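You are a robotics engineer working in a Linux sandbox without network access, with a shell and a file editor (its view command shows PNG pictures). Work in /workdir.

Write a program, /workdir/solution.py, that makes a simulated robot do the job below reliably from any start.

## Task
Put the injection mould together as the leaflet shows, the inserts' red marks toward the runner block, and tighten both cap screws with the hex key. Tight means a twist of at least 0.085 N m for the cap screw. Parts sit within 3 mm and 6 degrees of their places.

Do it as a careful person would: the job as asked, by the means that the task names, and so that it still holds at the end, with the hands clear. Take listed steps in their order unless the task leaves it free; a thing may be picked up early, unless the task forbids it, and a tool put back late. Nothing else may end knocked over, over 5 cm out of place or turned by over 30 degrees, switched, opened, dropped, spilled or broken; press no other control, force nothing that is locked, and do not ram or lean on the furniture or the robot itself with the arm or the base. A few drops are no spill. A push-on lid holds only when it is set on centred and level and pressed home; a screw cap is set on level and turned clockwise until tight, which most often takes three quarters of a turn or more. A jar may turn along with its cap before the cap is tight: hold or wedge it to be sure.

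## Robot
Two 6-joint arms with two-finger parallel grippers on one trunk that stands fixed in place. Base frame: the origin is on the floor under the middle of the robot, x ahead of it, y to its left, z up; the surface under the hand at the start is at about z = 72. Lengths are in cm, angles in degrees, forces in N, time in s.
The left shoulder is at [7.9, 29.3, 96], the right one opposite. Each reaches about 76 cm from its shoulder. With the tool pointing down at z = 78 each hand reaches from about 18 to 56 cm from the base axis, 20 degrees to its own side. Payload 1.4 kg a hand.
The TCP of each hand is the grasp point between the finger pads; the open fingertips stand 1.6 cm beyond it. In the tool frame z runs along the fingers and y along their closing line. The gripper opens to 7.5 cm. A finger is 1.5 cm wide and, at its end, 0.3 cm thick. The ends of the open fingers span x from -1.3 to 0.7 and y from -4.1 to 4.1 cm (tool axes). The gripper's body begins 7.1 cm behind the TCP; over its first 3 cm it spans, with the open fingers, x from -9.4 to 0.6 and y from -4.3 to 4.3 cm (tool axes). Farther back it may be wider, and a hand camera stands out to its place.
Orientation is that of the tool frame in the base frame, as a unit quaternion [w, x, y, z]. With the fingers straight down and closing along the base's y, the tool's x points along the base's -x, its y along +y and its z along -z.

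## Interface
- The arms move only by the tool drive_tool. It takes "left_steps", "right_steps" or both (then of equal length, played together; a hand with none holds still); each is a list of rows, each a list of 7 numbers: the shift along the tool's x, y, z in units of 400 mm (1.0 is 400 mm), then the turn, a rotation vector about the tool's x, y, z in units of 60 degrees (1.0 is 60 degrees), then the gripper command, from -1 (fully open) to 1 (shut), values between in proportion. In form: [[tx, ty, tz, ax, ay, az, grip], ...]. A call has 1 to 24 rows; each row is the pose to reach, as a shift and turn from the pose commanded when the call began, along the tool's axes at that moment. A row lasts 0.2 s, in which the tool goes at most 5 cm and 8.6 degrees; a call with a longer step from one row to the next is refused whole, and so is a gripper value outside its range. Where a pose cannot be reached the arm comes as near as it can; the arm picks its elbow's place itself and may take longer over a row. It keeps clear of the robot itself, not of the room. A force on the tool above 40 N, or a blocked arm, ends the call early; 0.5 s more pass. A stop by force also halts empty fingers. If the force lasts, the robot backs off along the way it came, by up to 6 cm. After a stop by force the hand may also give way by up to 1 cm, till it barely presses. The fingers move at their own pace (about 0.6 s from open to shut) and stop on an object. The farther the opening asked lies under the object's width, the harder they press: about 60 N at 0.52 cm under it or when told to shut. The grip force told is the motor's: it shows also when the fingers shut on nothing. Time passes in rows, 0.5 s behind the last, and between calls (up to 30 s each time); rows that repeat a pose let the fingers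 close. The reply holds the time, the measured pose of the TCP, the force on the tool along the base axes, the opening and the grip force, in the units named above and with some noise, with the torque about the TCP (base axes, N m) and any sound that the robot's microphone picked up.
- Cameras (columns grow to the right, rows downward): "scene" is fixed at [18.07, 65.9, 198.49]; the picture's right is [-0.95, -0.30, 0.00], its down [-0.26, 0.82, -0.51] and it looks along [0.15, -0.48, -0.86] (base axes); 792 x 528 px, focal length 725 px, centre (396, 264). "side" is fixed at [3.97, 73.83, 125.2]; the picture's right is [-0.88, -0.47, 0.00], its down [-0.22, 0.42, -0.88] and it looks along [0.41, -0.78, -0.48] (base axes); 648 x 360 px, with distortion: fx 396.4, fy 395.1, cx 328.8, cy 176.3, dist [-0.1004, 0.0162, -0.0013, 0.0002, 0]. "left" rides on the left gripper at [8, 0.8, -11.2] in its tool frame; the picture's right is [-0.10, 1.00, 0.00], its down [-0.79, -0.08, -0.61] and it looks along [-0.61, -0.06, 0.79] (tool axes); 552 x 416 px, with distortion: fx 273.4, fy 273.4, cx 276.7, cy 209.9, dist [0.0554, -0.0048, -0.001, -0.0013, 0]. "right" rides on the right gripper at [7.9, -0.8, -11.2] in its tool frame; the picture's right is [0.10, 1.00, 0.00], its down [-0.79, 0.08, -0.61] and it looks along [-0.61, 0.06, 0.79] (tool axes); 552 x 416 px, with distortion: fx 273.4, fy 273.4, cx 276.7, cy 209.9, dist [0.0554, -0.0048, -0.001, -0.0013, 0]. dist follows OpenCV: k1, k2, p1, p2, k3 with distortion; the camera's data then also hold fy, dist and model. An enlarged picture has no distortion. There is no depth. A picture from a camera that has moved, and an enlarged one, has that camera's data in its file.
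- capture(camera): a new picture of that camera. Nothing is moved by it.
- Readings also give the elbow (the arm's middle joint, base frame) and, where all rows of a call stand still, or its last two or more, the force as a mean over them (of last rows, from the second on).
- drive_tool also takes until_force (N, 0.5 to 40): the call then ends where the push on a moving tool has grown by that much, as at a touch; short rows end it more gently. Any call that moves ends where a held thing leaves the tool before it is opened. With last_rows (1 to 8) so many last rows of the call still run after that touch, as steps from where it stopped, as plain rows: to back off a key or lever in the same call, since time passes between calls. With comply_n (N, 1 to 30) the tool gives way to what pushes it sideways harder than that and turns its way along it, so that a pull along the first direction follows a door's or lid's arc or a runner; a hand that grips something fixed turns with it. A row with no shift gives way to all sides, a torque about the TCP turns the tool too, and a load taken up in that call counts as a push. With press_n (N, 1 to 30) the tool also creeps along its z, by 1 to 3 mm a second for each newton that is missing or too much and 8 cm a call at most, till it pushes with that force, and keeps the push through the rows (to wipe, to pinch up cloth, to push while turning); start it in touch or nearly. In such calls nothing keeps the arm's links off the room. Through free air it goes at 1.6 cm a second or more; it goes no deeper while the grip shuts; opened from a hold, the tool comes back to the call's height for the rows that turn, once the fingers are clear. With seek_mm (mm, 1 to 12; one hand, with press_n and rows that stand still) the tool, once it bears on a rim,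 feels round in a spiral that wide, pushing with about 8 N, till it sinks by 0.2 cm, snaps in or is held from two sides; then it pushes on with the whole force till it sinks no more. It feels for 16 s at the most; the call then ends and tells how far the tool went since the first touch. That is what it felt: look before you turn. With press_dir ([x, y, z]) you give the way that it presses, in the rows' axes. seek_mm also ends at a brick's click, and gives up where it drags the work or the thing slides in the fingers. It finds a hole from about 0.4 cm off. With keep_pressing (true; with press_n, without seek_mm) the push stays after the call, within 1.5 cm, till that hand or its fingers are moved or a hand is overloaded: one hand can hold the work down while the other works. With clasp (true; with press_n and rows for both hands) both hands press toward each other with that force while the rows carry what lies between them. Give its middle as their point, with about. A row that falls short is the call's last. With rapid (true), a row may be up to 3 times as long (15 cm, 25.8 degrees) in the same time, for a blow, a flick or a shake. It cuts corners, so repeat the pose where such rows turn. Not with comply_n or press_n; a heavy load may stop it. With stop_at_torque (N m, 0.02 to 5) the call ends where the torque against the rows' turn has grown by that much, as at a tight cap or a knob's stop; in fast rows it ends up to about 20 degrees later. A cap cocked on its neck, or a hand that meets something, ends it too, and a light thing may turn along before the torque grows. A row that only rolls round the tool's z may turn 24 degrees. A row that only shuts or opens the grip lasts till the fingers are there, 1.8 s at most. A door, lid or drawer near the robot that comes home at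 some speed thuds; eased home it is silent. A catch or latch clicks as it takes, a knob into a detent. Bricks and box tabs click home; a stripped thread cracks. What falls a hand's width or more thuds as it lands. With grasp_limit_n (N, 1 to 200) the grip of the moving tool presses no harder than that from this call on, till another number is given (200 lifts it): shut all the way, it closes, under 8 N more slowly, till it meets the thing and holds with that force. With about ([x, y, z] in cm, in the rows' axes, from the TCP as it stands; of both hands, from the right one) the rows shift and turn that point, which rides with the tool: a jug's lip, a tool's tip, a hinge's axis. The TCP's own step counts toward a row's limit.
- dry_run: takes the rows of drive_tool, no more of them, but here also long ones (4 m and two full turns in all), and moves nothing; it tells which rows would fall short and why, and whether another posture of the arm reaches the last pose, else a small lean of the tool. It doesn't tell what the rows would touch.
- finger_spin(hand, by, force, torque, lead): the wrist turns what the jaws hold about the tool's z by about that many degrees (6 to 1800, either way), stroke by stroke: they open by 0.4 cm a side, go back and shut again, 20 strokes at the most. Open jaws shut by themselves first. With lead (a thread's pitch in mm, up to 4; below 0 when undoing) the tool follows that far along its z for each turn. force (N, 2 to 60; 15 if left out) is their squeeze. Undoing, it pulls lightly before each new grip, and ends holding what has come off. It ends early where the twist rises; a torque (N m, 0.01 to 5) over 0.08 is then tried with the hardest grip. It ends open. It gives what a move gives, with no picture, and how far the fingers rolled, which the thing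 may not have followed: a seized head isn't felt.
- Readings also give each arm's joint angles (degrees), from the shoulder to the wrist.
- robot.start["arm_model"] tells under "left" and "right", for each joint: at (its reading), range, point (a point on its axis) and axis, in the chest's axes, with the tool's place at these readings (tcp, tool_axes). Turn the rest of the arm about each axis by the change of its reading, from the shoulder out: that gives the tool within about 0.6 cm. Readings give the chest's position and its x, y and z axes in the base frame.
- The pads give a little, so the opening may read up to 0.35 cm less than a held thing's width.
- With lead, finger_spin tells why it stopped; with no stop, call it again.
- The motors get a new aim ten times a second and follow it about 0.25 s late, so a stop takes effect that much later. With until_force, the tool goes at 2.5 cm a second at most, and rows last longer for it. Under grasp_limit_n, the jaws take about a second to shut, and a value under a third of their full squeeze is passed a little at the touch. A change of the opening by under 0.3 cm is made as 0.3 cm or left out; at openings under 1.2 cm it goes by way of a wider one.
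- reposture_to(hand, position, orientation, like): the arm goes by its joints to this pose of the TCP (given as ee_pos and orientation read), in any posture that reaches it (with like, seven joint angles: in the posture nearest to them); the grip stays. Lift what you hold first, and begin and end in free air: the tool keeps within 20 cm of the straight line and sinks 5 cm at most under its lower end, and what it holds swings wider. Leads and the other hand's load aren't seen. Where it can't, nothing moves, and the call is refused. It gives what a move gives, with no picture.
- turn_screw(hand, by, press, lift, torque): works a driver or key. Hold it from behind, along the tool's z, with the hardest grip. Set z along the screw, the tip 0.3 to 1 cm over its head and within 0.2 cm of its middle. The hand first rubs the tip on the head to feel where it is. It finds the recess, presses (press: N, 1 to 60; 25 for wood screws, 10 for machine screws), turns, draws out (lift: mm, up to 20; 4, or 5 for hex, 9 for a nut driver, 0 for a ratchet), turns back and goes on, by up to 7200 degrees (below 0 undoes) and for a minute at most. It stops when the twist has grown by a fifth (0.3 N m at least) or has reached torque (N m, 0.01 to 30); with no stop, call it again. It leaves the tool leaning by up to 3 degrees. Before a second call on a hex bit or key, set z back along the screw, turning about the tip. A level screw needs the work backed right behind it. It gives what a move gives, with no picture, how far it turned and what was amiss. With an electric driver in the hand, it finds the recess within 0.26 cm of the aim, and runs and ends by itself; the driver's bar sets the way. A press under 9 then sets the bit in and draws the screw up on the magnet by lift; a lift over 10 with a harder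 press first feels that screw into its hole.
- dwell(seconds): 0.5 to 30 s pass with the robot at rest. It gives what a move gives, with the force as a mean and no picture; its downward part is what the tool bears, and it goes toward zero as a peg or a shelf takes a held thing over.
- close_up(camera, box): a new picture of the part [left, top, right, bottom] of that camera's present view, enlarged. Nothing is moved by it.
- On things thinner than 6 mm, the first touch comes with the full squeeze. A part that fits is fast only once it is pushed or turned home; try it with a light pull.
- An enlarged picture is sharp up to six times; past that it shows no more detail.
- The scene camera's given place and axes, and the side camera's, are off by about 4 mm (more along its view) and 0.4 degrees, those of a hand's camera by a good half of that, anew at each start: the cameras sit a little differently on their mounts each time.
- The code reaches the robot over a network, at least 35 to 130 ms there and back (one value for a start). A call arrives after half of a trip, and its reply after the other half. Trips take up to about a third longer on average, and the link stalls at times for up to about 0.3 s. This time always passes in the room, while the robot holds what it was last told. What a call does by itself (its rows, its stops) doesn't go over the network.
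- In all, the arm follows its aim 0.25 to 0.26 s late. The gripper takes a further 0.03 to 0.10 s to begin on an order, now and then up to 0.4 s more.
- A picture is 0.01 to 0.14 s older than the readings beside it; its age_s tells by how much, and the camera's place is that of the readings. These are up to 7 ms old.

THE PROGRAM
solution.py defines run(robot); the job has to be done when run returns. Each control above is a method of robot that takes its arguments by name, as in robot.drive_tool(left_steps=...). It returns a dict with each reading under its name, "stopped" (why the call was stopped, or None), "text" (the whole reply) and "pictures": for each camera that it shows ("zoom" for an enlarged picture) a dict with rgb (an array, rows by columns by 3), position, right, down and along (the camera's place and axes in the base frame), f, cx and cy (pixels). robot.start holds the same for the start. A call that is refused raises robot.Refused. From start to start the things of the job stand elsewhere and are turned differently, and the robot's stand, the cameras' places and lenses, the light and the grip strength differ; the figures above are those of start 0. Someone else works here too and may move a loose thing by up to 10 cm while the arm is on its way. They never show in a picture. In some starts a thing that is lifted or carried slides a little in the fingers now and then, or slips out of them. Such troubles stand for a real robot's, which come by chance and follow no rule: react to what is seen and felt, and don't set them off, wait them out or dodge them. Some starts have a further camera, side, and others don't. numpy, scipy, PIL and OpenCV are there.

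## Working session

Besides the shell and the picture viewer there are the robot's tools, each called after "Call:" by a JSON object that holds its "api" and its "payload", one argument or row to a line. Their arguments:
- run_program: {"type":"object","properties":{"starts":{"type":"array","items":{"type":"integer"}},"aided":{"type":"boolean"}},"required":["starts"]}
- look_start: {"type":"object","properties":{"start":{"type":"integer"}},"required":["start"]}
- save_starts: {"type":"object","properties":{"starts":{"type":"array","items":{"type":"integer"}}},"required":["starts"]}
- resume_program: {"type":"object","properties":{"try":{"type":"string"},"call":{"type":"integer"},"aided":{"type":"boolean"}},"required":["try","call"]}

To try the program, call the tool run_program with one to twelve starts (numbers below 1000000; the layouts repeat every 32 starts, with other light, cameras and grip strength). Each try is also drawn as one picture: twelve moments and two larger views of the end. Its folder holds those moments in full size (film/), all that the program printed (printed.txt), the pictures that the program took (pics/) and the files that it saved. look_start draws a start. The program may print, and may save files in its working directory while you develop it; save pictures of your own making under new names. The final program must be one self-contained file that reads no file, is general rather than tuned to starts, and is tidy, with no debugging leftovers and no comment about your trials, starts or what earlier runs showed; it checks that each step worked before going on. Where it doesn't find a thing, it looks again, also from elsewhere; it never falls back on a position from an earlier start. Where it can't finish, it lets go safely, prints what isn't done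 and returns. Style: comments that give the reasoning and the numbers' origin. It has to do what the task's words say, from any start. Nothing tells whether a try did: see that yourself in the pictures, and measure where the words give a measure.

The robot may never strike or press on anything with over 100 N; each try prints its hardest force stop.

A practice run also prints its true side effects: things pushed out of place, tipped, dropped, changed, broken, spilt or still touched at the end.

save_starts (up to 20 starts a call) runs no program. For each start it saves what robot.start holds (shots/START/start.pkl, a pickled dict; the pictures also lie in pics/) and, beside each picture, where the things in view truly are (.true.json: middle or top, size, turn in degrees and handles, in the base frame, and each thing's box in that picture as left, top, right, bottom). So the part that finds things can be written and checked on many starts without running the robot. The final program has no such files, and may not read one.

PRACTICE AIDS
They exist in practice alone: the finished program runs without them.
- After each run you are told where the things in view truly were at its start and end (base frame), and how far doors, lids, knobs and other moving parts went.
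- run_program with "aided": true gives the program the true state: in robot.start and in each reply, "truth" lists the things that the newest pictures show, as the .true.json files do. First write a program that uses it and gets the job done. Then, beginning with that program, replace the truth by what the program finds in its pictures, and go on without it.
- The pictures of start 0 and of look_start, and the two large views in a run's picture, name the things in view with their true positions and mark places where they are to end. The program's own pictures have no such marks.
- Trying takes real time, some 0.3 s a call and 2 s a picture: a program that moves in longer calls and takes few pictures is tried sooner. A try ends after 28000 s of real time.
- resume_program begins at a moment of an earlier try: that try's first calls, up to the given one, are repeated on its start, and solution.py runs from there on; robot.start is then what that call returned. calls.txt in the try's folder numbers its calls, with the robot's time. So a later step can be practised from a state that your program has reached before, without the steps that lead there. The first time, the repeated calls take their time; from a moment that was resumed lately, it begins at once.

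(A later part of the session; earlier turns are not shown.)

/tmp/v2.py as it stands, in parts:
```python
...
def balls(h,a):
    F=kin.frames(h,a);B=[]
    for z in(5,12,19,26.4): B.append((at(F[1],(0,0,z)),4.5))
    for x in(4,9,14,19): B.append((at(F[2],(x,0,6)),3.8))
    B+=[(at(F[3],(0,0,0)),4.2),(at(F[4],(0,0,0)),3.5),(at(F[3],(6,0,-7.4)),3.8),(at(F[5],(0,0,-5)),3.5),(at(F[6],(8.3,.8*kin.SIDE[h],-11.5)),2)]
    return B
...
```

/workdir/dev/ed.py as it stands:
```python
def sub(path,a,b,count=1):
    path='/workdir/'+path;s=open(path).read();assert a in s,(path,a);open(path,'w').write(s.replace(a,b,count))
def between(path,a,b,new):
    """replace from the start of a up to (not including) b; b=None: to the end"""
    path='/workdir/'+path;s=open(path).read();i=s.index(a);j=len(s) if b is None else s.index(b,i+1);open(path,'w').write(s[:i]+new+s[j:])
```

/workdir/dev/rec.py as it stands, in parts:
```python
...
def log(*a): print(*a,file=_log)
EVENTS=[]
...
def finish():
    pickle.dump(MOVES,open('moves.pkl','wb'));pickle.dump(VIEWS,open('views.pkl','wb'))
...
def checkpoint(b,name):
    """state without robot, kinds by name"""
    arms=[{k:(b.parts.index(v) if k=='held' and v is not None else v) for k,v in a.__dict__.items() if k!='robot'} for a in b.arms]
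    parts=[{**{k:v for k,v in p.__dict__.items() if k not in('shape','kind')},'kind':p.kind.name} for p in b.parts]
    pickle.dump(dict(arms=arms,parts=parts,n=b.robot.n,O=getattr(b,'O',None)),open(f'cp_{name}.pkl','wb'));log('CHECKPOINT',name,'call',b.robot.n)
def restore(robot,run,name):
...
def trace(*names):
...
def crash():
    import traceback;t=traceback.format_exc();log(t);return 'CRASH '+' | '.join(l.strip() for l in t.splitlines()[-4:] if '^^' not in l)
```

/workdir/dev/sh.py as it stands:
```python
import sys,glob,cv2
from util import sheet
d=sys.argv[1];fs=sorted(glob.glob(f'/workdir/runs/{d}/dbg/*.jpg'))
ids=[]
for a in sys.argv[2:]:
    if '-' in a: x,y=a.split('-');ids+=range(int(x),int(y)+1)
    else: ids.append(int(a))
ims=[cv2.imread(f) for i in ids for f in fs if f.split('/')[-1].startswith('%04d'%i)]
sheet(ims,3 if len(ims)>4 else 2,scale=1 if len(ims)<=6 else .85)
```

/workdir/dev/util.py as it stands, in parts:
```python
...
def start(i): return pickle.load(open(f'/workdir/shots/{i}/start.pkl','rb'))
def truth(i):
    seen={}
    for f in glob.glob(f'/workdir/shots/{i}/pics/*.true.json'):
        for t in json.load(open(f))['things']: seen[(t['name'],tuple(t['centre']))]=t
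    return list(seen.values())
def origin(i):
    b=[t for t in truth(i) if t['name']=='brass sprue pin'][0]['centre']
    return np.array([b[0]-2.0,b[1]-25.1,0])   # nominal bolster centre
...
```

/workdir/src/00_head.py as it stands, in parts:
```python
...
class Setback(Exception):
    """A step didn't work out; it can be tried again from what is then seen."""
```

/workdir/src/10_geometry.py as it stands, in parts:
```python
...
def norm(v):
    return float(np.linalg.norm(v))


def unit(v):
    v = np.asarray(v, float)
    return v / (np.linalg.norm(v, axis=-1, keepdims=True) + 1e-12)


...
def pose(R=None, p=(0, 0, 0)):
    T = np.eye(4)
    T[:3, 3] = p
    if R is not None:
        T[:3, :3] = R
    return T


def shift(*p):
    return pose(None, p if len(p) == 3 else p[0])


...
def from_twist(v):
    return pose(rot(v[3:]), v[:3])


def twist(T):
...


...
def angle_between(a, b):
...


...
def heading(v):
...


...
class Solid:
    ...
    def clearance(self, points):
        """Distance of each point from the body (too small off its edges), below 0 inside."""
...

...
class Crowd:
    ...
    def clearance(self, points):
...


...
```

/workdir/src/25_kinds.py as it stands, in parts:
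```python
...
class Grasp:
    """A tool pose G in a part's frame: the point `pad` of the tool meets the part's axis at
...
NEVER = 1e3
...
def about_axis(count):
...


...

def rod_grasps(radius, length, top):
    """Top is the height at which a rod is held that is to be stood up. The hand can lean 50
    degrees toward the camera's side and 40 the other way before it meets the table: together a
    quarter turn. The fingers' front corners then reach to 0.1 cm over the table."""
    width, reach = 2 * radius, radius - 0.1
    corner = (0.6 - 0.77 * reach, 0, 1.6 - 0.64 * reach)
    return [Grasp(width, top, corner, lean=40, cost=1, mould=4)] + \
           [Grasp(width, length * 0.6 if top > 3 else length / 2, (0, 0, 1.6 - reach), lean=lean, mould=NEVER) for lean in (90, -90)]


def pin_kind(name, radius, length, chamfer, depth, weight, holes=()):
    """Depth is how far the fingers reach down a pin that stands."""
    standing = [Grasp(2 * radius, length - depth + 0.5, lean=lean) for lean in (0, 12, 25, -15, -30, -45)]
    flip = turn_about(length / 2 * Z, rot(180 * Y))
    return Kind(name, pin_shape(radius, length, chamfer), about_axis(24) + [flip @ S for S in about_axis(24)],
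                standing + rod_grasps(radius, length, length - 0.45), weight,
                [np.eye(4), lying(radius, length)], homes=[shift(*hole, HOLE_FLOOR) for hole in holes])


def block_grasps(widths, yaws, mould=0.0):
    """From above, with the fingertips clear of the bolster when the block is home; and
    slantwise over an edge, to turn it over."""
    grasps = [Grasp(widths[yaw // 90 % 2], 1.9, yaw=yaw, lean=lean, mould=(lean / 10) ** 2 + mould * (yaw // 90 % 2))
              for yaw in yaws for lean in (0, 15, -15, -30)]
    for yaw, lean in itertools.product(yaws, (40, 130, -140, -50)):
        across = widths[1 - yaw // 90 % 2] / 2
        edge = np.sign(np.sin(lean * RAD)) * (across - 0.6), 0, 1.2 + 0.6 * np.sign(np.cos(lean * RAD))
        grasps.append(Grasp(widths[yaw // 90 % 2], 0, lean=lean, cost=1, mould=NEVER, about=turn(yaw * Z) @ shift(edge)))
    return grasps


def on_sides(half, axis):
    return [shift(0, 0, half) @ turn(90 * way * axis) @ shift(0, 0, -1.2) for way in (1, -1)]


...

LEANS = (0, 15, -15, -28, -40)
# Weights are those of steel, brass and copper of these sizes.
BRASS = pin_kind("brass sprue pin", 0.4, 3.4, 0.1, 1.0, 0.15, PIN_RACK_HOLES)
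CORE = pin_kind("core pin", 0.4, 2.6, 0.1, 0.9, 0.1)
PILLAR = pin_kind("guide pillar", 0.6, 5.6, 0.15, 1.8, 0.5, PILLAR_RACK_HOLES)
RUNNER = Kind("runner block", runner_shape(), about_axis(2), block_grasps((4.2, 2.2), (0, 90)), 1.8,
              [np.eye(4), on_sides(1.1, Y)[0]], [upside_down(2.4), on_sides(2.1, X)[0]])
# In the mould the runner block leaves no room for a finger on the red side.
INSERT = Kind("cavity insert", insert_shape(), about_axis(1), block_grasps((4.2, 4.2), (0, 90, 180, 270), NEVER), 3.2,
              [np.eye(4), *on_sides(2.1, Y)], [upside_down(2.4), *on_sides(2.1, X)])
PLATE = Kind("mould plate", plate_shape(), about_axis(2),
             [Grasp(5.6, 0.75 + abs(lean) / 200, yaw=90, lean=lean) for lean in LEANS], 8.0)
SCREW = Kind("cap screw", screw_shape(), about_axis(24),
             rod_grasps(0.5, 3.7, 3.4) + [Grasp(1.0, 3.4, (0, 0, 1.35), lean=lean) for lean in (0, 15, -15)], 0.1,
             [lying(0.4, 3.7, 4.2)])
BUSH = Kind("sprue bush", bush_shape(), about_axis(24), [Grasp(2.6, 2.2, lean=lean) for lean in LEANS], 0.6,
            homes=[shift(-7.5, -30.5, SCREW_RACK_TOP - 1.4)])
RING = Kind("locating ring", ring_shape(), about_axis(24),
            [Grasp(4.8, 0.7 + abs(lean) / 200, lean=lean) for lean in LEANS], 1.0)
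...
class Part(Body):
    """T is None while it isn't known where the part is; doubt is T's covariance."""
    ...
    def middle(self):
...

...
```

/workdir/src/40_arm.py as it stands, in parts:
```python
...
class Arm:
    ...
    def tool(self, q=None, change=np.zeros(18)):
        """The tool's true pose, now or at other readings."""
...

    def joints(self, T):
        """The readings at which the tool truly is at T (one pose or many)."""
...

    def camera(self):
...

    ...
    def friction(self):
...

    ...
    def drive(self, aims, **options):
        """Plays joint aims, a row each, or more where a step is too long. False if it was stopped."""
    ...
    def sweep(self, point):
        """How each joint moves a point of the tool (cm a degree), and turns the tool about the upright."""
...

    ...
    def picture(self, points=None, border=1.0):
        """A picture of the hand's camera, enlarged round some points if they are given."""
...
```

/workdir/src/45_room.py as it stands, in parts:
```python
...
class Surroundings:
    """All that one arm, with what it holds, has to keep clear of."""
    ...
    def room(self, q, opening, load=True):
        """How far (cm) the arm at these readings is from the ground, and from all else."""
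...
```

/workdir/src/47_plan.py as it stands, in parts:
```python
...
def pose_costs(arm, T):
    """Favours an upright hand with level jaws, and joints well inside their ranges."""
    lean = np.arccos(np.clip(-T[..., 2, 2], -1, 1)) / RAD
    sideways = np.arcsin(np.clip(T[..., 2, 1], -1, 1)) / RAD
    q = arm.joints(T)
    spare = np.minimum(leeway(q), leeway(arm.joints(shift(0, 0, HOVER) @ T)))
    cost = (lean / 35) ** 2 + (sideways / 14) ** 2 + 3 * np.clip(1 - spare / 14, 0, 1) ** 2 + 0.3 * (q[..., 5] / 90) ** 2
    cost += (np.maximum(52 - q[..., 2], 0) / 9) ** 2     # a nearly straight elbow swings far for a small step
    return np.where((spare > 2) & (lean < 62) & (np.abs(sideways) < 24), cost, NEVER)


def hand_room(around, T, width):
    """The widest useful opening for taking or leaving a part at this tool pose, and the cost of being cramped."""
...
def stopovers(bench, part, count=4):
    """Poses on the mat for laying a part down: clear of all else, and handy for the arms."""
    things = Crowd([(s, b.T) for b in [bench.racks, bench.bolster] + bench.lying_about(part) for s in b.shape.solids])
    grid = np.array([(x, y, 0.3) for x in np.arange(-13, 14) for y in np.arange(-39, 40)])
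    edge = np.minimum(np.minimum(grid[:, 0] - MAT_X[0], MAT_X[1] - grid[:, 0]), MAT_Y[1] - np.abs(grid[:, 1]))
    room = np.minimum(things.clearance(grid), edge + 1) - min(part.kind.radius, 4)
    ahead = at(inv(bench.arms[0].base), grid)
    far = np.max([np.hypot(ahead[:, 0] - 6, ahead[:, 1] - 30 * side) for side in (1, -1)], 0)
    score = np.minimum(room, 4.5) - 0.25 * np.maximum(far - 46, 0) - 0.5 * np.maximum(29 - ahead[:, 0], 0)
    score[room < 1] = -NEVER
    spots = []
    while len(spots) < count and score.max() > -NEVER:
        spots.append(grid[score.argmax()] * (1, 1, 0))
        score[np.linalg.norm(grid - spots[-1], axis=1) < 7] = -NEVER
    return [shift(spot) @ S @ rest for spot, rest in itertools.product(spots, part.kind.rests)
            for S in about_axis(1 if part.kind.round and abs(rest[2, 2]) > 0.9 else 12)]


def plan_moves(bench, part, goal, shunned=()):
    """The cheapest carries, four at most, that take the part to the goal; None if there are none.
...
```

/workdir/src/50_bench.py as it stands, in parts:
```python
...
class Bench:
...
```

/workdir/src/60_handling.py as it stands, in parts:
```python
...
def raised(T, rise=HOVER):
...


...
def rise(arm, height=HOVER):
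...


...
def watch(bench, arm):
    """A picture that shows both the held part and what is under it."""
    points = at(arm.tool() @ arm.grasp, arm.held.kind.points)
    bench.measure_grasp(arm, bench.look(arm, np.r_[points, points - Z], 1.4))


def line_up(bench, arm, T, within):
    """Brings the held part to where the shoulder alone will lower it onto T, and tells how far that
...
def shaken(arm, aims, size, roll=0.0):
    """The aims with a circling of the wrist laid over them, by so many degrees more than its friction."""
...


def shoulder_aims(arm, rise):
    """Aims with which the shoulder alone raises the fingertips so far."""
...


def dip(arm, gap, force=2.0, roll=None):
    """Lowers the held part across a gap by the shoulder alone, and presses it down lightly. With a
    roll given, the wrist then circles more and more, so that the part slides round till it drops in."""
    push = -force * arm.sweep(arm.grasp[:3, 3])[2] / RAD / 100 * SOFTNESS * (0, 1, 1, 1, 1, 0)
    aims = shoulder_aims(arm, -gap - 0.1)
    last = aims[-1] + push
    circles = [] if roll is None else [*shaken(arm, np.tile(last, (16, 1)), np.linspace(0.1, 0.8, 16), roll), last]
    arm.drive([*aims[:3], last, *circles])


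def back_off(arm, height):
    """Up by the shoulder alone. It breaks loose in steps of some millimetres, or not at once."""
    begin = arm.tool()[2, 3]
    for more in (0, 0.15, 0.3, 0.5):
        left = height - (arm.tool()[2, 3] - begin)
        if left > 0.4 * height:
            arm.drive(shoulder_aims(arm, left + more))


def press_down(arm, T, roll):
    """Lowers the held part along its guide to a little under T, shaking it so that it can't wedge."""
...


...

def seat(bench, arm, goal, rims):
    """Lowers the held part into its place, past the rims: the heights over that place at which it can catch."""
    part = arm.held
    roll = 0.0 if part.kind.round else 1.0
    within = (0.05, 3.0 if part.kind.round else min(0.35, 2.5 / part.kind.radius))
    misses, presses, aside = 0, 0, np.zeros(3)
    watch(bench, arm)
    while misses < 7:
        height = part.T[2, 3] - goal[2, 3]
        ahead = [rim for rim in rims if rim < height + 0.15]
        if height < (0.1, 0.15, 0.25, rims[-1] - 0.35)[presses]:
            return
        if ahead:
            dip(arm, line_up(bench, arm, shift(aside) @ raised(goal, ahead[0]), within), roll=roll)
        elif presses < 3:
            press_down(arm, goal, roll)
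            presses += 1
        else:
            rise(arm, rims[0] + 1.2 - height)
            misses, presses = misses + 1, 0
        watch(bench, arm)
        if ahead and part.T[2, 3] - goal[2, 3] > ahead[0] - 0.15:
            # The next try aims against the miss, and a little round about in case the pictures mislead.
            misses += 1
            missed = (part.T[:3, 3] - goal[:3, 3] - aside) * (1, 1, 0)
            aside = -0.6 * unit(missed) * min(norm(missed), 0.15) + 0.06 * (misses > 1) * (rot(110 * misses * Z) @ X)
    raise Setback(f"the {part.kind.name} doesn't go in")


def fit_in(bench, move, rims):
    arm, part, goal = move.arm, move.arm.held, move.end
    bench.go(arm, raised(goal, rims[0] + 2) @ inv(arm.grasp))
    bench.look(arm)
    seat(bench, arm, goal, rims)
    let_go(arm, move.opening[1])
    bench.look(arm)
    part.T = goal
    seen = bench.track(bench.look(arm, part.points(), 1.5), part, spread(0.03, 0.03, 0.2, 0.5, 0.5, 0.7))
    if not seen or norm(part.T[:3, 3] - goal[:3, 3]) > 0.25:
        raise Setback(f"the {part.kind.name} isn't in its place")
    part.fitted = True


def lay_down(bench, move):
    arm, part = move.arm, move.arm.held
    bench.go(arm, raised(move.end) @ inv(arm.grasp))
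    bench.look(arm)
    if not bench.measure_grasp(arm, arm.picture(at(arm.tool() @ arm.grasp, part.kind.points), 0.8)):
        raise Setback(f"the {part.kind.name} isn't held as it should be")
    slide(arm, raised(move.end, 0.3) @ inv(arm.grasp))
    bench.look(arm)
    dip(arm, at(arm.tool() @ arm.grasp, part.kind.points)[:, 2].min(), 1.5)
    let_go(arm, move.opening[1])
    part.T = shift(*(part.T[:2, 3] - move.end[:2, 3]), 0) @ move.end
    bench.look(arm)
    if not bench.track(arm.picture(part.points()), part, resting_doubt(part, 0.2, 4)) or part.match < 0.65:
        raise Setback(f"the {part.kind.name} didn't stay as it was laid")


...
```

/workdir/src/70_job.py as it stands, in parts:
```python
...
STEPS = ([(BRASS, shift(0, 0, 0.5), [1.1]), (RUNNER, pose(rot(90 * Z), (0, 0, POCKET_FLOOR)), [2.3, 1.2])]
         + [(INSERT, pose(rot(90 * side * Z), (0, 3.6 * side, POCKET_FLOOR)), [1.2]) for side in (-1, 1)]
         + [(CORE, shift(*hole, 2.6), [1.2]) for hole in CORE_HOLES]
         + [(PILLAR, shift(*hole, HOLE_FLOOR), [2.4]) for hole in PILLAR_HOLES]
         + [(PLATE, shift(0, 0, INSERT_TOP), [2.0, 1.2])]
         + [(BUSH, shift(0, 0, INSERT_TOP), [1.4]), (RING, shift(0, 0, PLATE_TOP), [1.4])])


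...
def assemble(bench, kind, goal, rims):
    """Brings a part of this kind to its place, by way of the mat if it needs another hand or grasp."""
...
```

View /tmp/a.png

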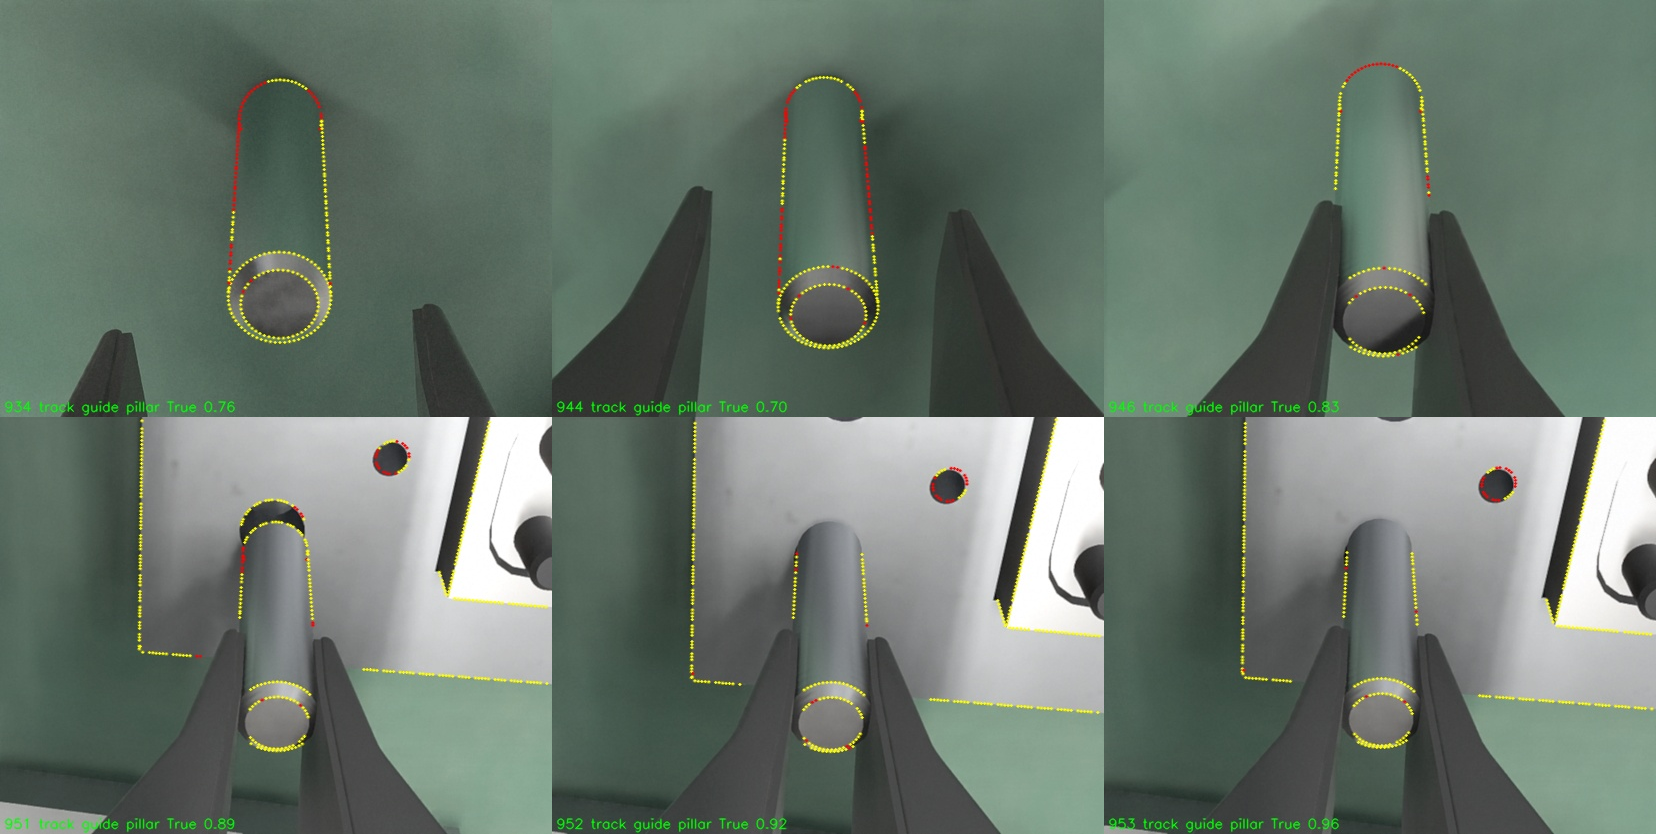

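```bash
cd /workdir && ./p - <<'E'
from ed import *
between('src/25_kinds.py',"def rod_grasps(","def pin_kind(",'''def rod_grasps(radius, middle, top):
    """For a rod that lies: the fingers' lowest corner reaches to 0.1 cm over the table. The hand can
    lean 50 degrees toward the camera's side and 40 the other way before it meets the table: together
    a quarter turn, so that with a lean of 40, at its top, the rod can also be stood up."""
    grasps = []
    for way, slant in itertools.product((1, -1), (-50, -35, -18, 0, 18, 35)):
        lean, down = slant + 90 * way, (-np.sin(slant * RAD), np.cos(slant * RAD))
        corner = 0.6 if slant < 0 else -0.5
        x = (corner - (radius - 0.1) * down[0]) * min(1.0, abs(slant) / 50)
        pad = x, 0, 1.6 - (radius - 0.1 - (corner - x) * down[0]) / down[1]
        grasps.append(Grasp(2 * radius, top if lean == 40 else middle, pad, lean=lean, mould=4 if lean == 40 else NEVER))
    return grasps


''')
sub('src/25_kinds.py',"rod_grasps(radius, length, length - 0.45)","rod_grasps(radius, length / 2, length - 0.45)")
sub('src/25_kinds.py',"rod_grasps(0.5, 3.7, 3.4)","rod_grasps(0.5, 3.4, 3.4)")
between('src/25_kinds.py',"def block_grasps(","def on_sides(",'''def block_grasps(*size):
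    """Across each pair of faces and from all round, the pads 0.7 cm from the middle toward the
    hand: so the fingertips stay clear of the table, and of the bolster when the block is home."""
    grasps = []
    for R, lean in itertools.product([rot(90 * k * Z) for k in range(4)] + [rot(90 * X), rot(-90 * X)], range(-180, 180, 15)):
        toward = R @ rot(lean * Y) @ Z
        pad = np.minimum(np.array(size) / 2 - 0.5, 0.7) * np.clip(toward / 0.7, -1, 1) ** 3 + size[2] / 2 * Z
        grasps.append(Grasp(np.abs(R[:, 1]) @ size, 0, lean=lean, mould=(lean / 10) ** 2, about=pose(R, pad)))
    return grasps


''')
sub('src/25_kinds.py',"block_grasps((4.2, 2.2), (0, 90))","block_grasps(2.2, 4.2, 2.4)")
sub('src/25_kinds.py',"block_grasps((4.2, 4.2), (0, 90, 180, 270), NEVER)","block_grasps(4.2, 4.2, 2.4)")
sub('src/25_kinds.py',"# In the mould the runner block leaves no room for a finger on the red side.\n","")
# plan: cheap ground test, the part's own extent at stopovers
sub('src/47_plan.py',"""    return np.where((spare > 2) & (lean < 62) & (np.abs(sideways) < 24), cost, NEVER)""",
"""    lowest = (T[..., 2, :] @ np.array([(-9.4, 0, -5.1, 1), (9.5, 0, -10, 1)]).T).min(-1) - 5 * np.abs(T[..., 2, 1])
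    return np.where((spare > 2) & (lean < 62) & (np.abs(sideways) < 24) & (lowest > TABLE), cost, NEVER)""")
sub('src/47_plan.py',"""    return [shift(spot) @ S @ rest for spot, rest in itertools.product(spots, part.kind.rests)
            for S in about_axis(1 if part.kind.round and abs(rest[2, 2]) > 0.9 else 12)]
""","""    poses = [shift(spot) @ S @ rest for spot, rest in itertools.product(spots, part.kind.rests)
             for S in about_axis(1 if part.kind.round and abs(rest[2, 2]) > 0.9 else 12)]
    return [T for T in poses if things.clearance(at(T, part.kind.skin)).min() > 1]
""")
sub('src/70_job.py',"shift(*hole, HOLE_FLOOR), [2.4])","shift(*hole, 0.6), [2.2])")
sub('src/70_job.py',"[2.0, 1.2])]","[2.2])]")
sub('src/70_job.py',"""
         + [(BUSH,""","""
         + [(SCREW, shift(*hole, 2.8), [2.6]) for hole in SCREW_HOLES]
         + [(BUSH,""")
E
cat > dev/t_plan.py <<'E'
from lib import *
class R:
    def __init__(s,i): s.start=start(i)
KINDS={k.name:k for k in(BRASS,CORE,PILLAR,RUNNER,INSERT,PLATE,SCREW,BUSH,RING)}
def truth_parts(tr,O):
    out=[]
    for t in tr:
        if t['name'] not in KINDS: continue
        k=KINDS[t['name']];Rm=rot(t['yaw']*Z)
        if k is PLATE: Rm=Rm@rot(90*Z)
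        if t['tilt']>45: Rm=Rm@rot(90*Y) if k is RUNNER else Rm@rot(-t['tilt']*X)
        c=np.array(t['centre'])-O
        out.append(Part(k,pose(Rm,c)@shift(-k.middle)))
    return out
def bench_for(i):
    b=Bench(R(i));O=origin(i)+[0,0,72.8]
    for a in b.arms: a.base=shift(-O)
    b.parts=truth_parts(truth(i),O);return b,O
def brief(m): return 'NONE' if m is None else '>'.join(x.arm.name[0]+str(round(angle_between(-Z,(x.begin@x.grasp.G)[:3,2]))) for x in m)
if __name__=='__main__':
  for i in (map(int,sys.argv[1:]) if sys.argv[1:] else range(32)):
    b,O=bench_for(i);s=f'{i} ';t=time.time()
    for kind,g,_ in STEPS:
        ps=[p for p in b.parts if p.kind is kind and not p.fitted]
        if not ps: continue
        p=ps[0];m=plan_moves(b,p,g)
        if m is None or len(m)>2 or sys.argv[1:]: s+=p.kind.name.split()[0]+':'+brief(m)+(str(p.middle()+O*(1,1,0)) if m is None else '')+' '
        p.T=g;p.fitted=True
    print(s,round(time.time()-t,1),flush=True)
E
grep "PART cap" runs/020_start*/log.txt; ./p - <<'E'
from lib import *
d=pickle.load(open('/workdir/runs/020_start0/cp_ready.pkl','rb'))
for p in d['parts']:
    if p['kind']=='cap screw': print(heading(p['T'][:3,2]))
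E
timeout 560 ./p dev/t_plan.py
```

```text
runs/020_start0/log.txt:PART cap screw [-16.36 -23.74   0.09] [-30.96   8.76  -0.31] 68 85 0
runs/020_start0/log.txt:PART cap screw [ 14.52 -32.53   0.38] [-0.08 -0.03 -0.02] 83 85 0
runs/020_start15/log.txt:PART cap screw [  1.51 -42.25   0.4 ] [ 0.01 -0.05  0.  ] 84 85 0
runs/020_start15/log.txt:PART cap screw [ -9.55 -17.55   0.37] [-11.05  24.65  -0.03] 84 85 0
50.07886989524937
142.81461769668843
0  4.4
1 cap:NONE[ 52.6 -40.1   0.4]  3.8
2  4.4
3 core:l18>l50>r0  3.9
4  3.9
5 cap:NONE[ 35.5 -39.4   0.4]  4.1
6 cap:r4>l4>r46  4.1
7  3.5
8  4.0
9  3.5
10  3.4
11  4.0
12  3.8
13  3.6
14  3.6
15 runner:l30>l45>r0  4.5
16  3.6
17  4.2
18 runner:r15>l45>r0  5.4
19  3.7
20  2.8
21 mould:NONE[ 58.7 -39.3   0.7] locating:NONE[ 72.4 -35.9  -0.3]  2.6
22  3.5
23  3.1
24  4.0
25  3.7
26 core:NONE[27.2 28.4 -0.4]  4.0
27 cap:NONE[ 29.7 -44.3   0.4]  3.8
28 cap:NONE[ 56.7 -50.1   0.2]  3.8
29  3.6
30  4.3
31  4.3
```

```bash
cd /workdir && cat > dev/why.py <<'E'
from t_plan import *
def why(b,p,T=None,n=6):
    T=p.T if T is None else T;rows=[]
    for arm in b.arms:
        ar=Surroundings(b,arm,ignore=p);ar.balls=ar.balls[:1]+(0,0,100,0)
        for gi,g in enumerate(p.kind.grasps):
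            P=T@p.kind.turns@g.G;c=pose_costs(arm,P)
            for k in np.flatnonzero(c<NEVER): rows.append((c[k],arm,gi,g,P[k],ar))
    rows.sort(key=lambda r:r[0]);print(p.kind.name,p.middle(),len(rows),'reachable')
    for c,arm,gi,g,P,ar in rows[:n]:
        print('  ',round(c,1),arm.name,gi,'lean',round(angle_between(-Z,P[:3,2])),'q',arm.joints(P).round(),np.array([ar.room(arm.joints(shift(0,0,h)@P),g.width+1.2,False) for h in(0,3.5)]).ravel(),hand_room(ar,P,g.width))
if __name__=='__main__':
  for i,name in((1,'cap'),(5,'cap'),(21,'mould'),(21,'loca'),(26,'core'),(27,'cap'),(28,'cap')):
    b,O=bench_for(i);print('layout',i)
    for kind,g,_ in STEPS:
        ps=[p for p in b.parts if p.kind is kind and not p.fitted]
        if not ps: continue
        p=ps[0]
        if kind.name.startswith(name) and plan_moves(b,p,g) is None: why(b,p,n=2);why(b,p,g,2)
        p.T=g;p.fitted=True
E
./p dev/why.py
```

```text
layout 1
cap screw [  8.1 -15.6   0.4] 10 reachable
   0.1 right 9 lean 5 q [-8. 66. 56. 55.  4. 46.] [0.02 1.78 3.52 3.15] (0.0, 2.8)
   0.5 right 8 lean 23 q [-13.  54.  81.  31.  18.  49.] [0.04 1.78 3.54 3.05] (0.0, 2.8)
cap screw [  8.1 -15.6   0.4] 73 reachable
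   0.0 right 12 lean 0 q [-2. 43. 86. 51. -0.  2.] [5.89 0.28 9.39 3.25] (np.float64(1.8601340828074933), 2.8)
   0.0 right 12 lean 0 q [ -4.  43.  86.  51.  -0. -11.] [5.89 0.34 9.39 3.25] (np.float64(1.7469701372105533), 2.2)
layout 5
cap screw [ -9.  -14.9   0.4] 28 reachable
   0.2 right 9 lean 5 q [-25.  32. 123.  24.  -5. -74.] [0.02 0.58 3.52 2.31] (np.float64(0.30859482203558786), 2.8)
   0.3 right 10 lean 13 q [-34.  39. 116.  31.  12. -64.] [0.1  0.04 3.6  2.29] (np.float64(3.719373933296651), 2.8)
cap screw [ -9.  -14.9   0.4] 73 reachable
   0.0 right 12 lean 0 q [-2. 43. 86. 51. -0.  2.] [5.89 0.28 9.39 3.25] (np.float64(1.8601340828074933), 2.8)
   0.0 right 12 lean 0 q [ -4.  43.  86.  51.  -0. -11.] [5.89 0.34 9.39 3.25] (np.float64(1.7469701372105533), 2.2)
layout 21
mould plate [  9.2 -29.8   0.7] 0 reachable
mould plate [  9.2 -29.8   0.7] 7 reachable
   0.1 right 0 lean 0 q [30. 63. 53. 64. -0. 60.] [4.1  1.15 7.6  3.3 ] (0.0, 7.3999999999999995)
   0.3 right 2 lean 15 q [25. 54. 69. 51. 14. 64.] [4.04 1.16 7.54 3.17] (0.0, 7.3999999999999995)
layout 21
locating ring [ 22.9 -26.4  -0.3] 0 reachable
locating ring [ 22.9 -26.4  -0.3] 73 reachable
   0.1 right 0 lean 0 q [30. 62. 52. 66. -0. 60.] [5.47 0.08 8.97 2.29] (np.float64(3.285077793779023), 6.6)
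   0.2 right 0 lean 0 q [ 20.  61.  54.  65.  -0. -65.] [5.47 0.07 8.97 2.29] (np.float64(3.567891931696164), 6.6)
layout 26
core pin [-17.3  37.9  -0.4] 24 reachable
   0.0 left 15 lean 0 q [ -4.  26. 139.  15.  -0.   4.] [ 0.04 -0.    2.74  0.8 ] (1000.0, None)
   0.0 left 9 lean 0 q [ -4.  26. 139.  15.   0.   4.] [ 0.04 -0.    2.74  0.8 ] (1000.0, None)
core pin [-17.3  37.9  -0.4] 173 reachable
   0.0 right 0 lean 0 q [24. 50. 77. 52. -0.  6.] [ 4.24 -0.05  7.74  2.6 ] (1000.0, None)
   0.0 right 0 lean 0 q [22. 50. 77. 52. -0. -7.] [4.24 0.14 7.74 2.6 ] (1000.0, None)
layout 27
cap screw [ -9.8 -19.8   0.4] 18 reachable
   0.1 right 9 lean 5 q [-37.  30. 127.  20.  -3. -40.] [ 0.02 -1.24  3.52  0.96] (1000.0, None)
   0.2 right 10 lean 13 q [-43.  42. 110.  39.   7. -34.] [ 0.1  -0.92  3.6   1.04] (1000.0, None)
cap screw [ -9.8 -19.8   0.4] 80 reachable
   0.0 right 12 lean 0 q [ -2.  34. 103.  44.  -0.   2.] [5.89 0.28 9.39 3.25] (np.float64(1.8601340828074933), 2.8)
   0.0 right 12 lean 0 q [ -4.  34. 103.  44.  -0. -11.] [5.89 0.34 9.39 3.25] (np.float64(1.7469701372105657), 2.2)
layout 28
cap screw [ 17.2 -30.6   0.2] 6 reachable
   0.5 right 3 lean 18 q [-19.  70.  49.  49. -14. -48.] [-0.37  3.92  2.61  5.39] (1000.0, None)
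   1.1 right 2 lean 36 q [-15.  59.  75.  23. -29. -49.] [-0.43  3.79  2.69  4.48] (1000.0, None)
cap screw [ 17.2 -30.6   0.2] 84 reachable
   0.0 right 12 lean 0 q [  5.  34. 102.  44.  -0.  -5.] [5.89 0.28 9.39 3.25] (np.float64(1.8601340828074933), 2.8)
   0.0 right 12 lean 0 q [  7.  34. 102.  44.  -0.   8.] [5.89 0.28 9.39 3.25] (np.float64(1.6852892988776413), 1.7)
```

```bash
cd /workdir && ./p - <<'E'
from ed import *
between('src/60_handling.py',"def dip(","def back_off(",'''def dip(arm, gap, force):
    """Aims that lower the held part across a gap by the shoulder alone, and press it down lightly."""
    aims = shoulder_aims(arm, -gap - 0.1)
    aims[-1] -= force * arm.sweep(arm.grasp[:3, 3])[2] / RAD / 100 * SOFTNESS * (0, 1, 1, 1, 1, 0)
    return aims


def try_rim(arm, gap, roll):
    """Sets the held part on a rim. The wrist then circles more and more, so that the part slides
    round till it drops in, and the arm follows it down a little."""
    aims = dip(arm, gap, 2.0)
    lower = aims[-1] + arm.joints(raised(arm.tool(), -0.7)) - arm.q
    lower[2] += np.sign(lower[2] - aims[-1, 2]) * arm.friction()[2]
    circles = np.r_[np.tile(aims[-1], (16, 1)), np.linspace(aims[-1], lower, 8)]
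    arm.drive([*aims, *shaken(arm, circles, np.r_[np.linspace(0.1, 0.8, 16), np.full(8, 0.3)], roll), lower])


''')
between('src/60_handling.py',"def seat(","def fit_in(",'''def seat(bench, arm, goal, rims):
    """Lowers the held part into its place, past the rims: the heights over that place at which it can catch."""
    part, rims = arm.held, list(rims)
    top, roll = rims[-1], 0.0 if part.kind.round else 1.0
    within = (0.05, 3.0 if part.kind.round else min(0.35, 2.5 / part.kind.radius))
    misses, presses, error, aside = 0, 0, np.zeros(3), np.zeros(3)
    watch(bench, arm)
    while misses < 7:
        if rims:
            target = raised(goal, rims[0])
            try_rim(arm, line_up(bench, arm, shift(error + aside) @ target, within), roll)
            watch(bench, arm)
            off = part.T[:3, 3] - target[:3, 3]
            if off[2] - error[2] < -0.4:
                rims, aside = rims[1:], np.zeros(3)
                continue
            # It rests on the rim, so its height is known: what the picture says beyond that is an error
            # along the line of sight. The next try aims against the miss, and a little round about.
            sight = part.T[:3, 3] - arm.camera()[:3, 3]
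            error = sight / sight[2] * np.clip(off[2], -0.3, 0.15)
            missed, misses = (off - error - aside) * (1, 1, 0), misses + 1
            aside = -0.5 * unit(missed) * min(norm(missed), 0.2) + 0.06 * (misses > 1) * (rot(110 * misses * Z) @ X)
        elif part.T[2, 3] - goal[2, 3] - error[2] < (0.1, 0.2, 0.3, top - 0.45)[presses]:
            return
        elif presses < 3:
            press_down(arm, goal, roll)
            presses += 1
            watch(bench, arm)
        else:
            rise(arm, 1.5)
            rims, misses, presses = [top], misses + 1, 0
            watch(bench, arm)
    raise Setback(f"the {part.kind.name} doesn't go in")


''')
sub('src/60_handling.py',"    dip(arm, at(arm.tool() @ arm.grasp, part.kind.points)[:, 2].min(), 1.5)\n","    arm.drive(dip(arm, at(arm.tool() @ arm.grasp, part.kind.points)[:, 2].min(), 1.5))\n")
sub('src/60_handling.py',"np.r_[points, points - Z], 1.4))","np.r_[points, points - Z], 3.0))")
sub('src/60_handling.py',"""    part.fitted = True
""","""    # It stands level on its seat; only its play sideways is taken from the picture.
    part.T = goal @ from_twist(twist(inv(goal) @ part.T) * (1, 1, 0, 0, 0, 1))
    part.fitted = True
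""")
sub('src/25_kinds.py',"LEANS = (0, 15, -15, -28, -40)","LEANS = (0, 15, -15, -28, -40, -46, -51)")
E
grep CHECKPOINT runs/020_start0/log.txt | tail -2
cat > solution.py <<'E'
import sys; sys.path.insert(0,'/workdir/dev')
import rec;from rec import *
rec.trace('take','fit_in','lay_down','line_up','try_rim','back_off','press_down','let_go','recover','search','watch');from rec import *
def run(robot):
    b=restore(robot,'020_start0','11');out=''
    for p in b.parts:
        if p.fitted:
            g=min([s[1] for s in STEPS if s[0] is p.kind],key=lambda g:norm(g[:3,3]-p.T[:3,3]));log(p.kind.name,p.T[:3,3]-g[:3,3]);p.T=g
    try:
        for k,step in list(enumerate(STEPS))[12:15]:
            t=b.robot.time;log('STEP',k,step[0].name);assemble(b,*step);out+=f' {step[0].name[:4]} {b.robot.time-t:.0f}';checkpoint(b,str(k))
    except Setback as e: out+=f' SETBACK {e}'
    except Exception: out+=crash()
    finally: finish();print(out,EVENTS)
E
```

```text
CHECKPOINT 10 call 837
CHECKPOINT 11 call 890
```

Call:
{"api": "resume_program", "payload": {
  "try": "020_start0",
  "call": 890,
  "aided": true
}}

```text
start 0: the program ran to its end; ended at 2551 s after 921 calls; force stops 1, the hardest at 43 N; side effects: none; picture: runs/021_start0/film.png
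truly, at the start (base frame, cm): guide pillar middle [49.0, 24.5, 76.0], turned -90.0 degrees; guide pillar middle [49.0, 20.0, 76.0], turned -90.0 degrees; guide pillar middle [49.0, 15.5, 76.0], turned -90.0 degrees; guide pillar middle [49.0, 11.0, 76.0], turned -90.0 degrees; brass sprue pin middle [41.5, 10.6, 74.9], turned -90.0 degrees; runner block middle [53.2, 7.0, 74.0], turned -175.0 degrees; cavity insert middle [34.0, 34.3, 73.2], turned -102.0 degrees; cavity insert middle [54.4, 21.2, 74.0], turned -73.0 degrees; core pin middle [30.2, 8.7, 74.1], turned 115.0 degrees; core pin middle [54.7, 30.9, 73.3], turned -41.0 degrees; core pin middle [31.3, 25.0, 74.1], turned -170.0 degrees; core pin middle [22.0, 5.7, 73.3], turned 125.0 degrees; mould plate middle [52.6, -28.0, 73.5], turned 85.0 degrees; sprue bush middle [32.0, -45.0, 75.4], turned -90.0 degrees; locating ring middle [28.1, -63.5, 72.5], turned 159.0 degrees; cap screw middle [54.1, -47.0, 73.2], turned 37.0 degrees
truly, at the end (base frame, cm): guide pillar middle [37.8, -5.5, 76.2], turned 149.0 degrees; guide pillar middle [37.8, -23.5, 76.2], turned -86.0 degrees; guide pillar middle [41.0, -5.5, 76.2], turned -31.0 degrees; guide pillar middle [41.0, -23.5, 76.2], turned -121.0 degrees; brass sprue pin middle [39.4, -14.5, 75.0], turned -45.0 degrees; runner block middle [39.4, -14.5, 75.6], turned 90.0 degrees; cavity insert middle [39.4, -18.1, 75.6], turned -90.0 degrees; cavity insert middle [39.4, -10.9, 75.6], turned 90.0 degrees; core pin middle [38.5, -10.2, 76.7], turned 24.0 degrees; core pin middle [40.2, -10.2, 76.7], turned -123.0 degrees; core pin middle [38.6, -18.7, 76.7], turned -162.0 degrees; core pin middle [40.2, -18.7, 76.7], turned 109.0 degrees; mould plate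 middle [39.3, -14.5, 77.5], turned 90.0 degrees; sprue bush middle [32.0, -45.0, 75.4], turned -90.0 degrees; locating ring middle [28.1, -63.5, 72.5], turned 159.0 degrees; cap screw middle [54.1, -47.0, 73.2], turned 37.0 degrees
 moul 1198 SETBACK the cap screw couldn't be fitted ["the cap screw isn't where it was", "the cap screw isn't where it was", "the cap screw isn't where it was", "the cap screw isn't where it was", "the cap screw isn't where it was", "the cap screw isn't where it was", "the cap screw isn't where it was", "the cap screw isn't where it was", "the cap screw isn't where it was", 'the right arm was stopped: stopped in row 6 (right hand): the force on the tool passed its limit at 43 N (the readings are from after the stop); the commanded pose is now the measured one', "the cap screw isn't where it was"]
```

```bash
cd /workdir && sed -n '/STEP 12/,/STEP 13/p' runs/021_start0/log.txt | grep -E "^< (line|try|press|back)" | cut -c1-110; sed -n '/STEP 13/,$p' runs/021_start0/log.txt | grep -vE "jerk|certainty" | cut -c1-150 | head -24; grep -B8 "STOP" runs/021_start0/log.txt | cut -c1-170
```

```text
< line_up [0.26 0.17 6.85] [ 0.59 -1.1 ] 0.1 [1.1, 0.4, -5.6] t 1181.6
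< try_rim [-0.26 -0.2   5.64] [-0.6  -0.22] 0.2 [0.1, -0.8, -0.3] t 1188.8
< press_down [-0.03 -0.15  3.94] [-0.28 -0.48] 0.1 [2.0, 1.2, 1.6] t 1193.3
STEP 13 cap screw
> take cap screw
    follow 34 [ -44.25  -17.19   39.86   -2.36  -21.4  -174.96] err [-0.38  0.4   0.5  -0.3   0.08  0.06] tip [-0.41 -0.01 -0.23]
  look #27 right t=1211.2 ok=True 270/275 [ 0.24  0.16 -0.2   0.13  0.11 -0.02]
  track #28 cap screw False 0.42/89 [0. 0. 0. 0. 0. 0.]
PRINT the cap screw isn't where it was
> recover cap screw
    follow 5 [-0.03 -6.86 -2.66  9.51 -0.01  0.03] err [-0.07  0.26  0.07 -0.41  0.   -0.03] tip [ 0.05 -0.03 -0.13]
  look #29 right t=1214.2 ok=True 230/236 [-0.01  0.01 -0.01 -0.11 -0.    0.11]
  track #30 cap screw True 0.52/67 [-0.06  0.04  0.07  0.16 -0.2   0.02]
  track #31 cap screw True 0.79/121 [-0.12 -0.09  0.02 -2.3   3.1  -0.25]
  track #32 cap screw False 0.31/45 [0. 0. 0. 0. 0. 0.]
  track #33 cap screw False 0.35/79 [0. 0. 0. 0. 0. 0.]
  track #34 cap screw False 0.36/33 [0. 0. 0. 0. 0. 0.]
  track #35 cap screw False 0.19/97 [0. 0. 0. 0. 0. 0.]
  track #36 cap screw False 0.28/29 [0. 0. 0. 0. 0. 0.]
  track #37 cap screw False 0.19/100 [0. 0. 0. 0. 0. 0.]
  track #38 cap screw False 0.36/42 [0. 0. 0. 0. 0. 0.]
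> search
> take cap screw
    follow 6 [-0.75 12.91 -4.55 -2.19  0.07  3.8 ] err [-0.18  0.1  -0.34 -0.52  0.    0.19] tip [ 0.38 -0.14 -0.06]
  look #39 right t=1218.3 ok=True 272/282 [-0.08  0.03  0.04  0.12  0.01  0.13]
  track #40 cap screw False 0.43/99 [0. 0. 0. 0. 0. 0.]
PRINT the cap screw isn't where it was
    jerk [-0.48  0.    0.57] -> [-0.23  0.02  0.04 -0.48 -0.02  0.9 ]
  track #951 cap screw True 0.88/110 [-0.   -0.03 -0.05  0.15  0.11 -0.01]
    follow 3 [ 0.81  4.28  0.56 -5.01 -0.65 -0.56] err [-0.49 -1.98 -0.07  2.6   0.47  0.26] tip [-0.26  0.09  0.64]
  track #952 cap screw True 0.96/93 [ 0.01 -0.02 -0.02 -0.14  0.13  0.01]
    follow 2 [ 0.57  3.48 -0.23 -3.78 -0.6  -0.19] err [-0.47 -2.47 -1.06  5.09  0.5  -0.61] tip [-0.37  0.16  1.02]
  track #953 cap screw True 0.92/92 [ 0.03  0.01 -0.02  0.21 -0.12 -0.03]
    follow 3 [ 0.27  4.09  0.76 -6.41 -0.39  0.58] err [-0.39 -3.78 -0.75  6.22  0.37 -0.59] tip [-0.57  0.23  1.38]
  track #954 cap screw True 0.94/87 [ 0.02  0.04 -0.1   0.04  0.23  0.03]
    STOP drive_tool stopped in row 6 (right hand): the force on the tool passed its limit at 43 N (the readings are from after the stop); the commanded pose is now the me
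```

```bash
cd /workdir && ./p dev/sh.py 021_start0 27 28 31 40 951 954
```

```text
(no output)
```

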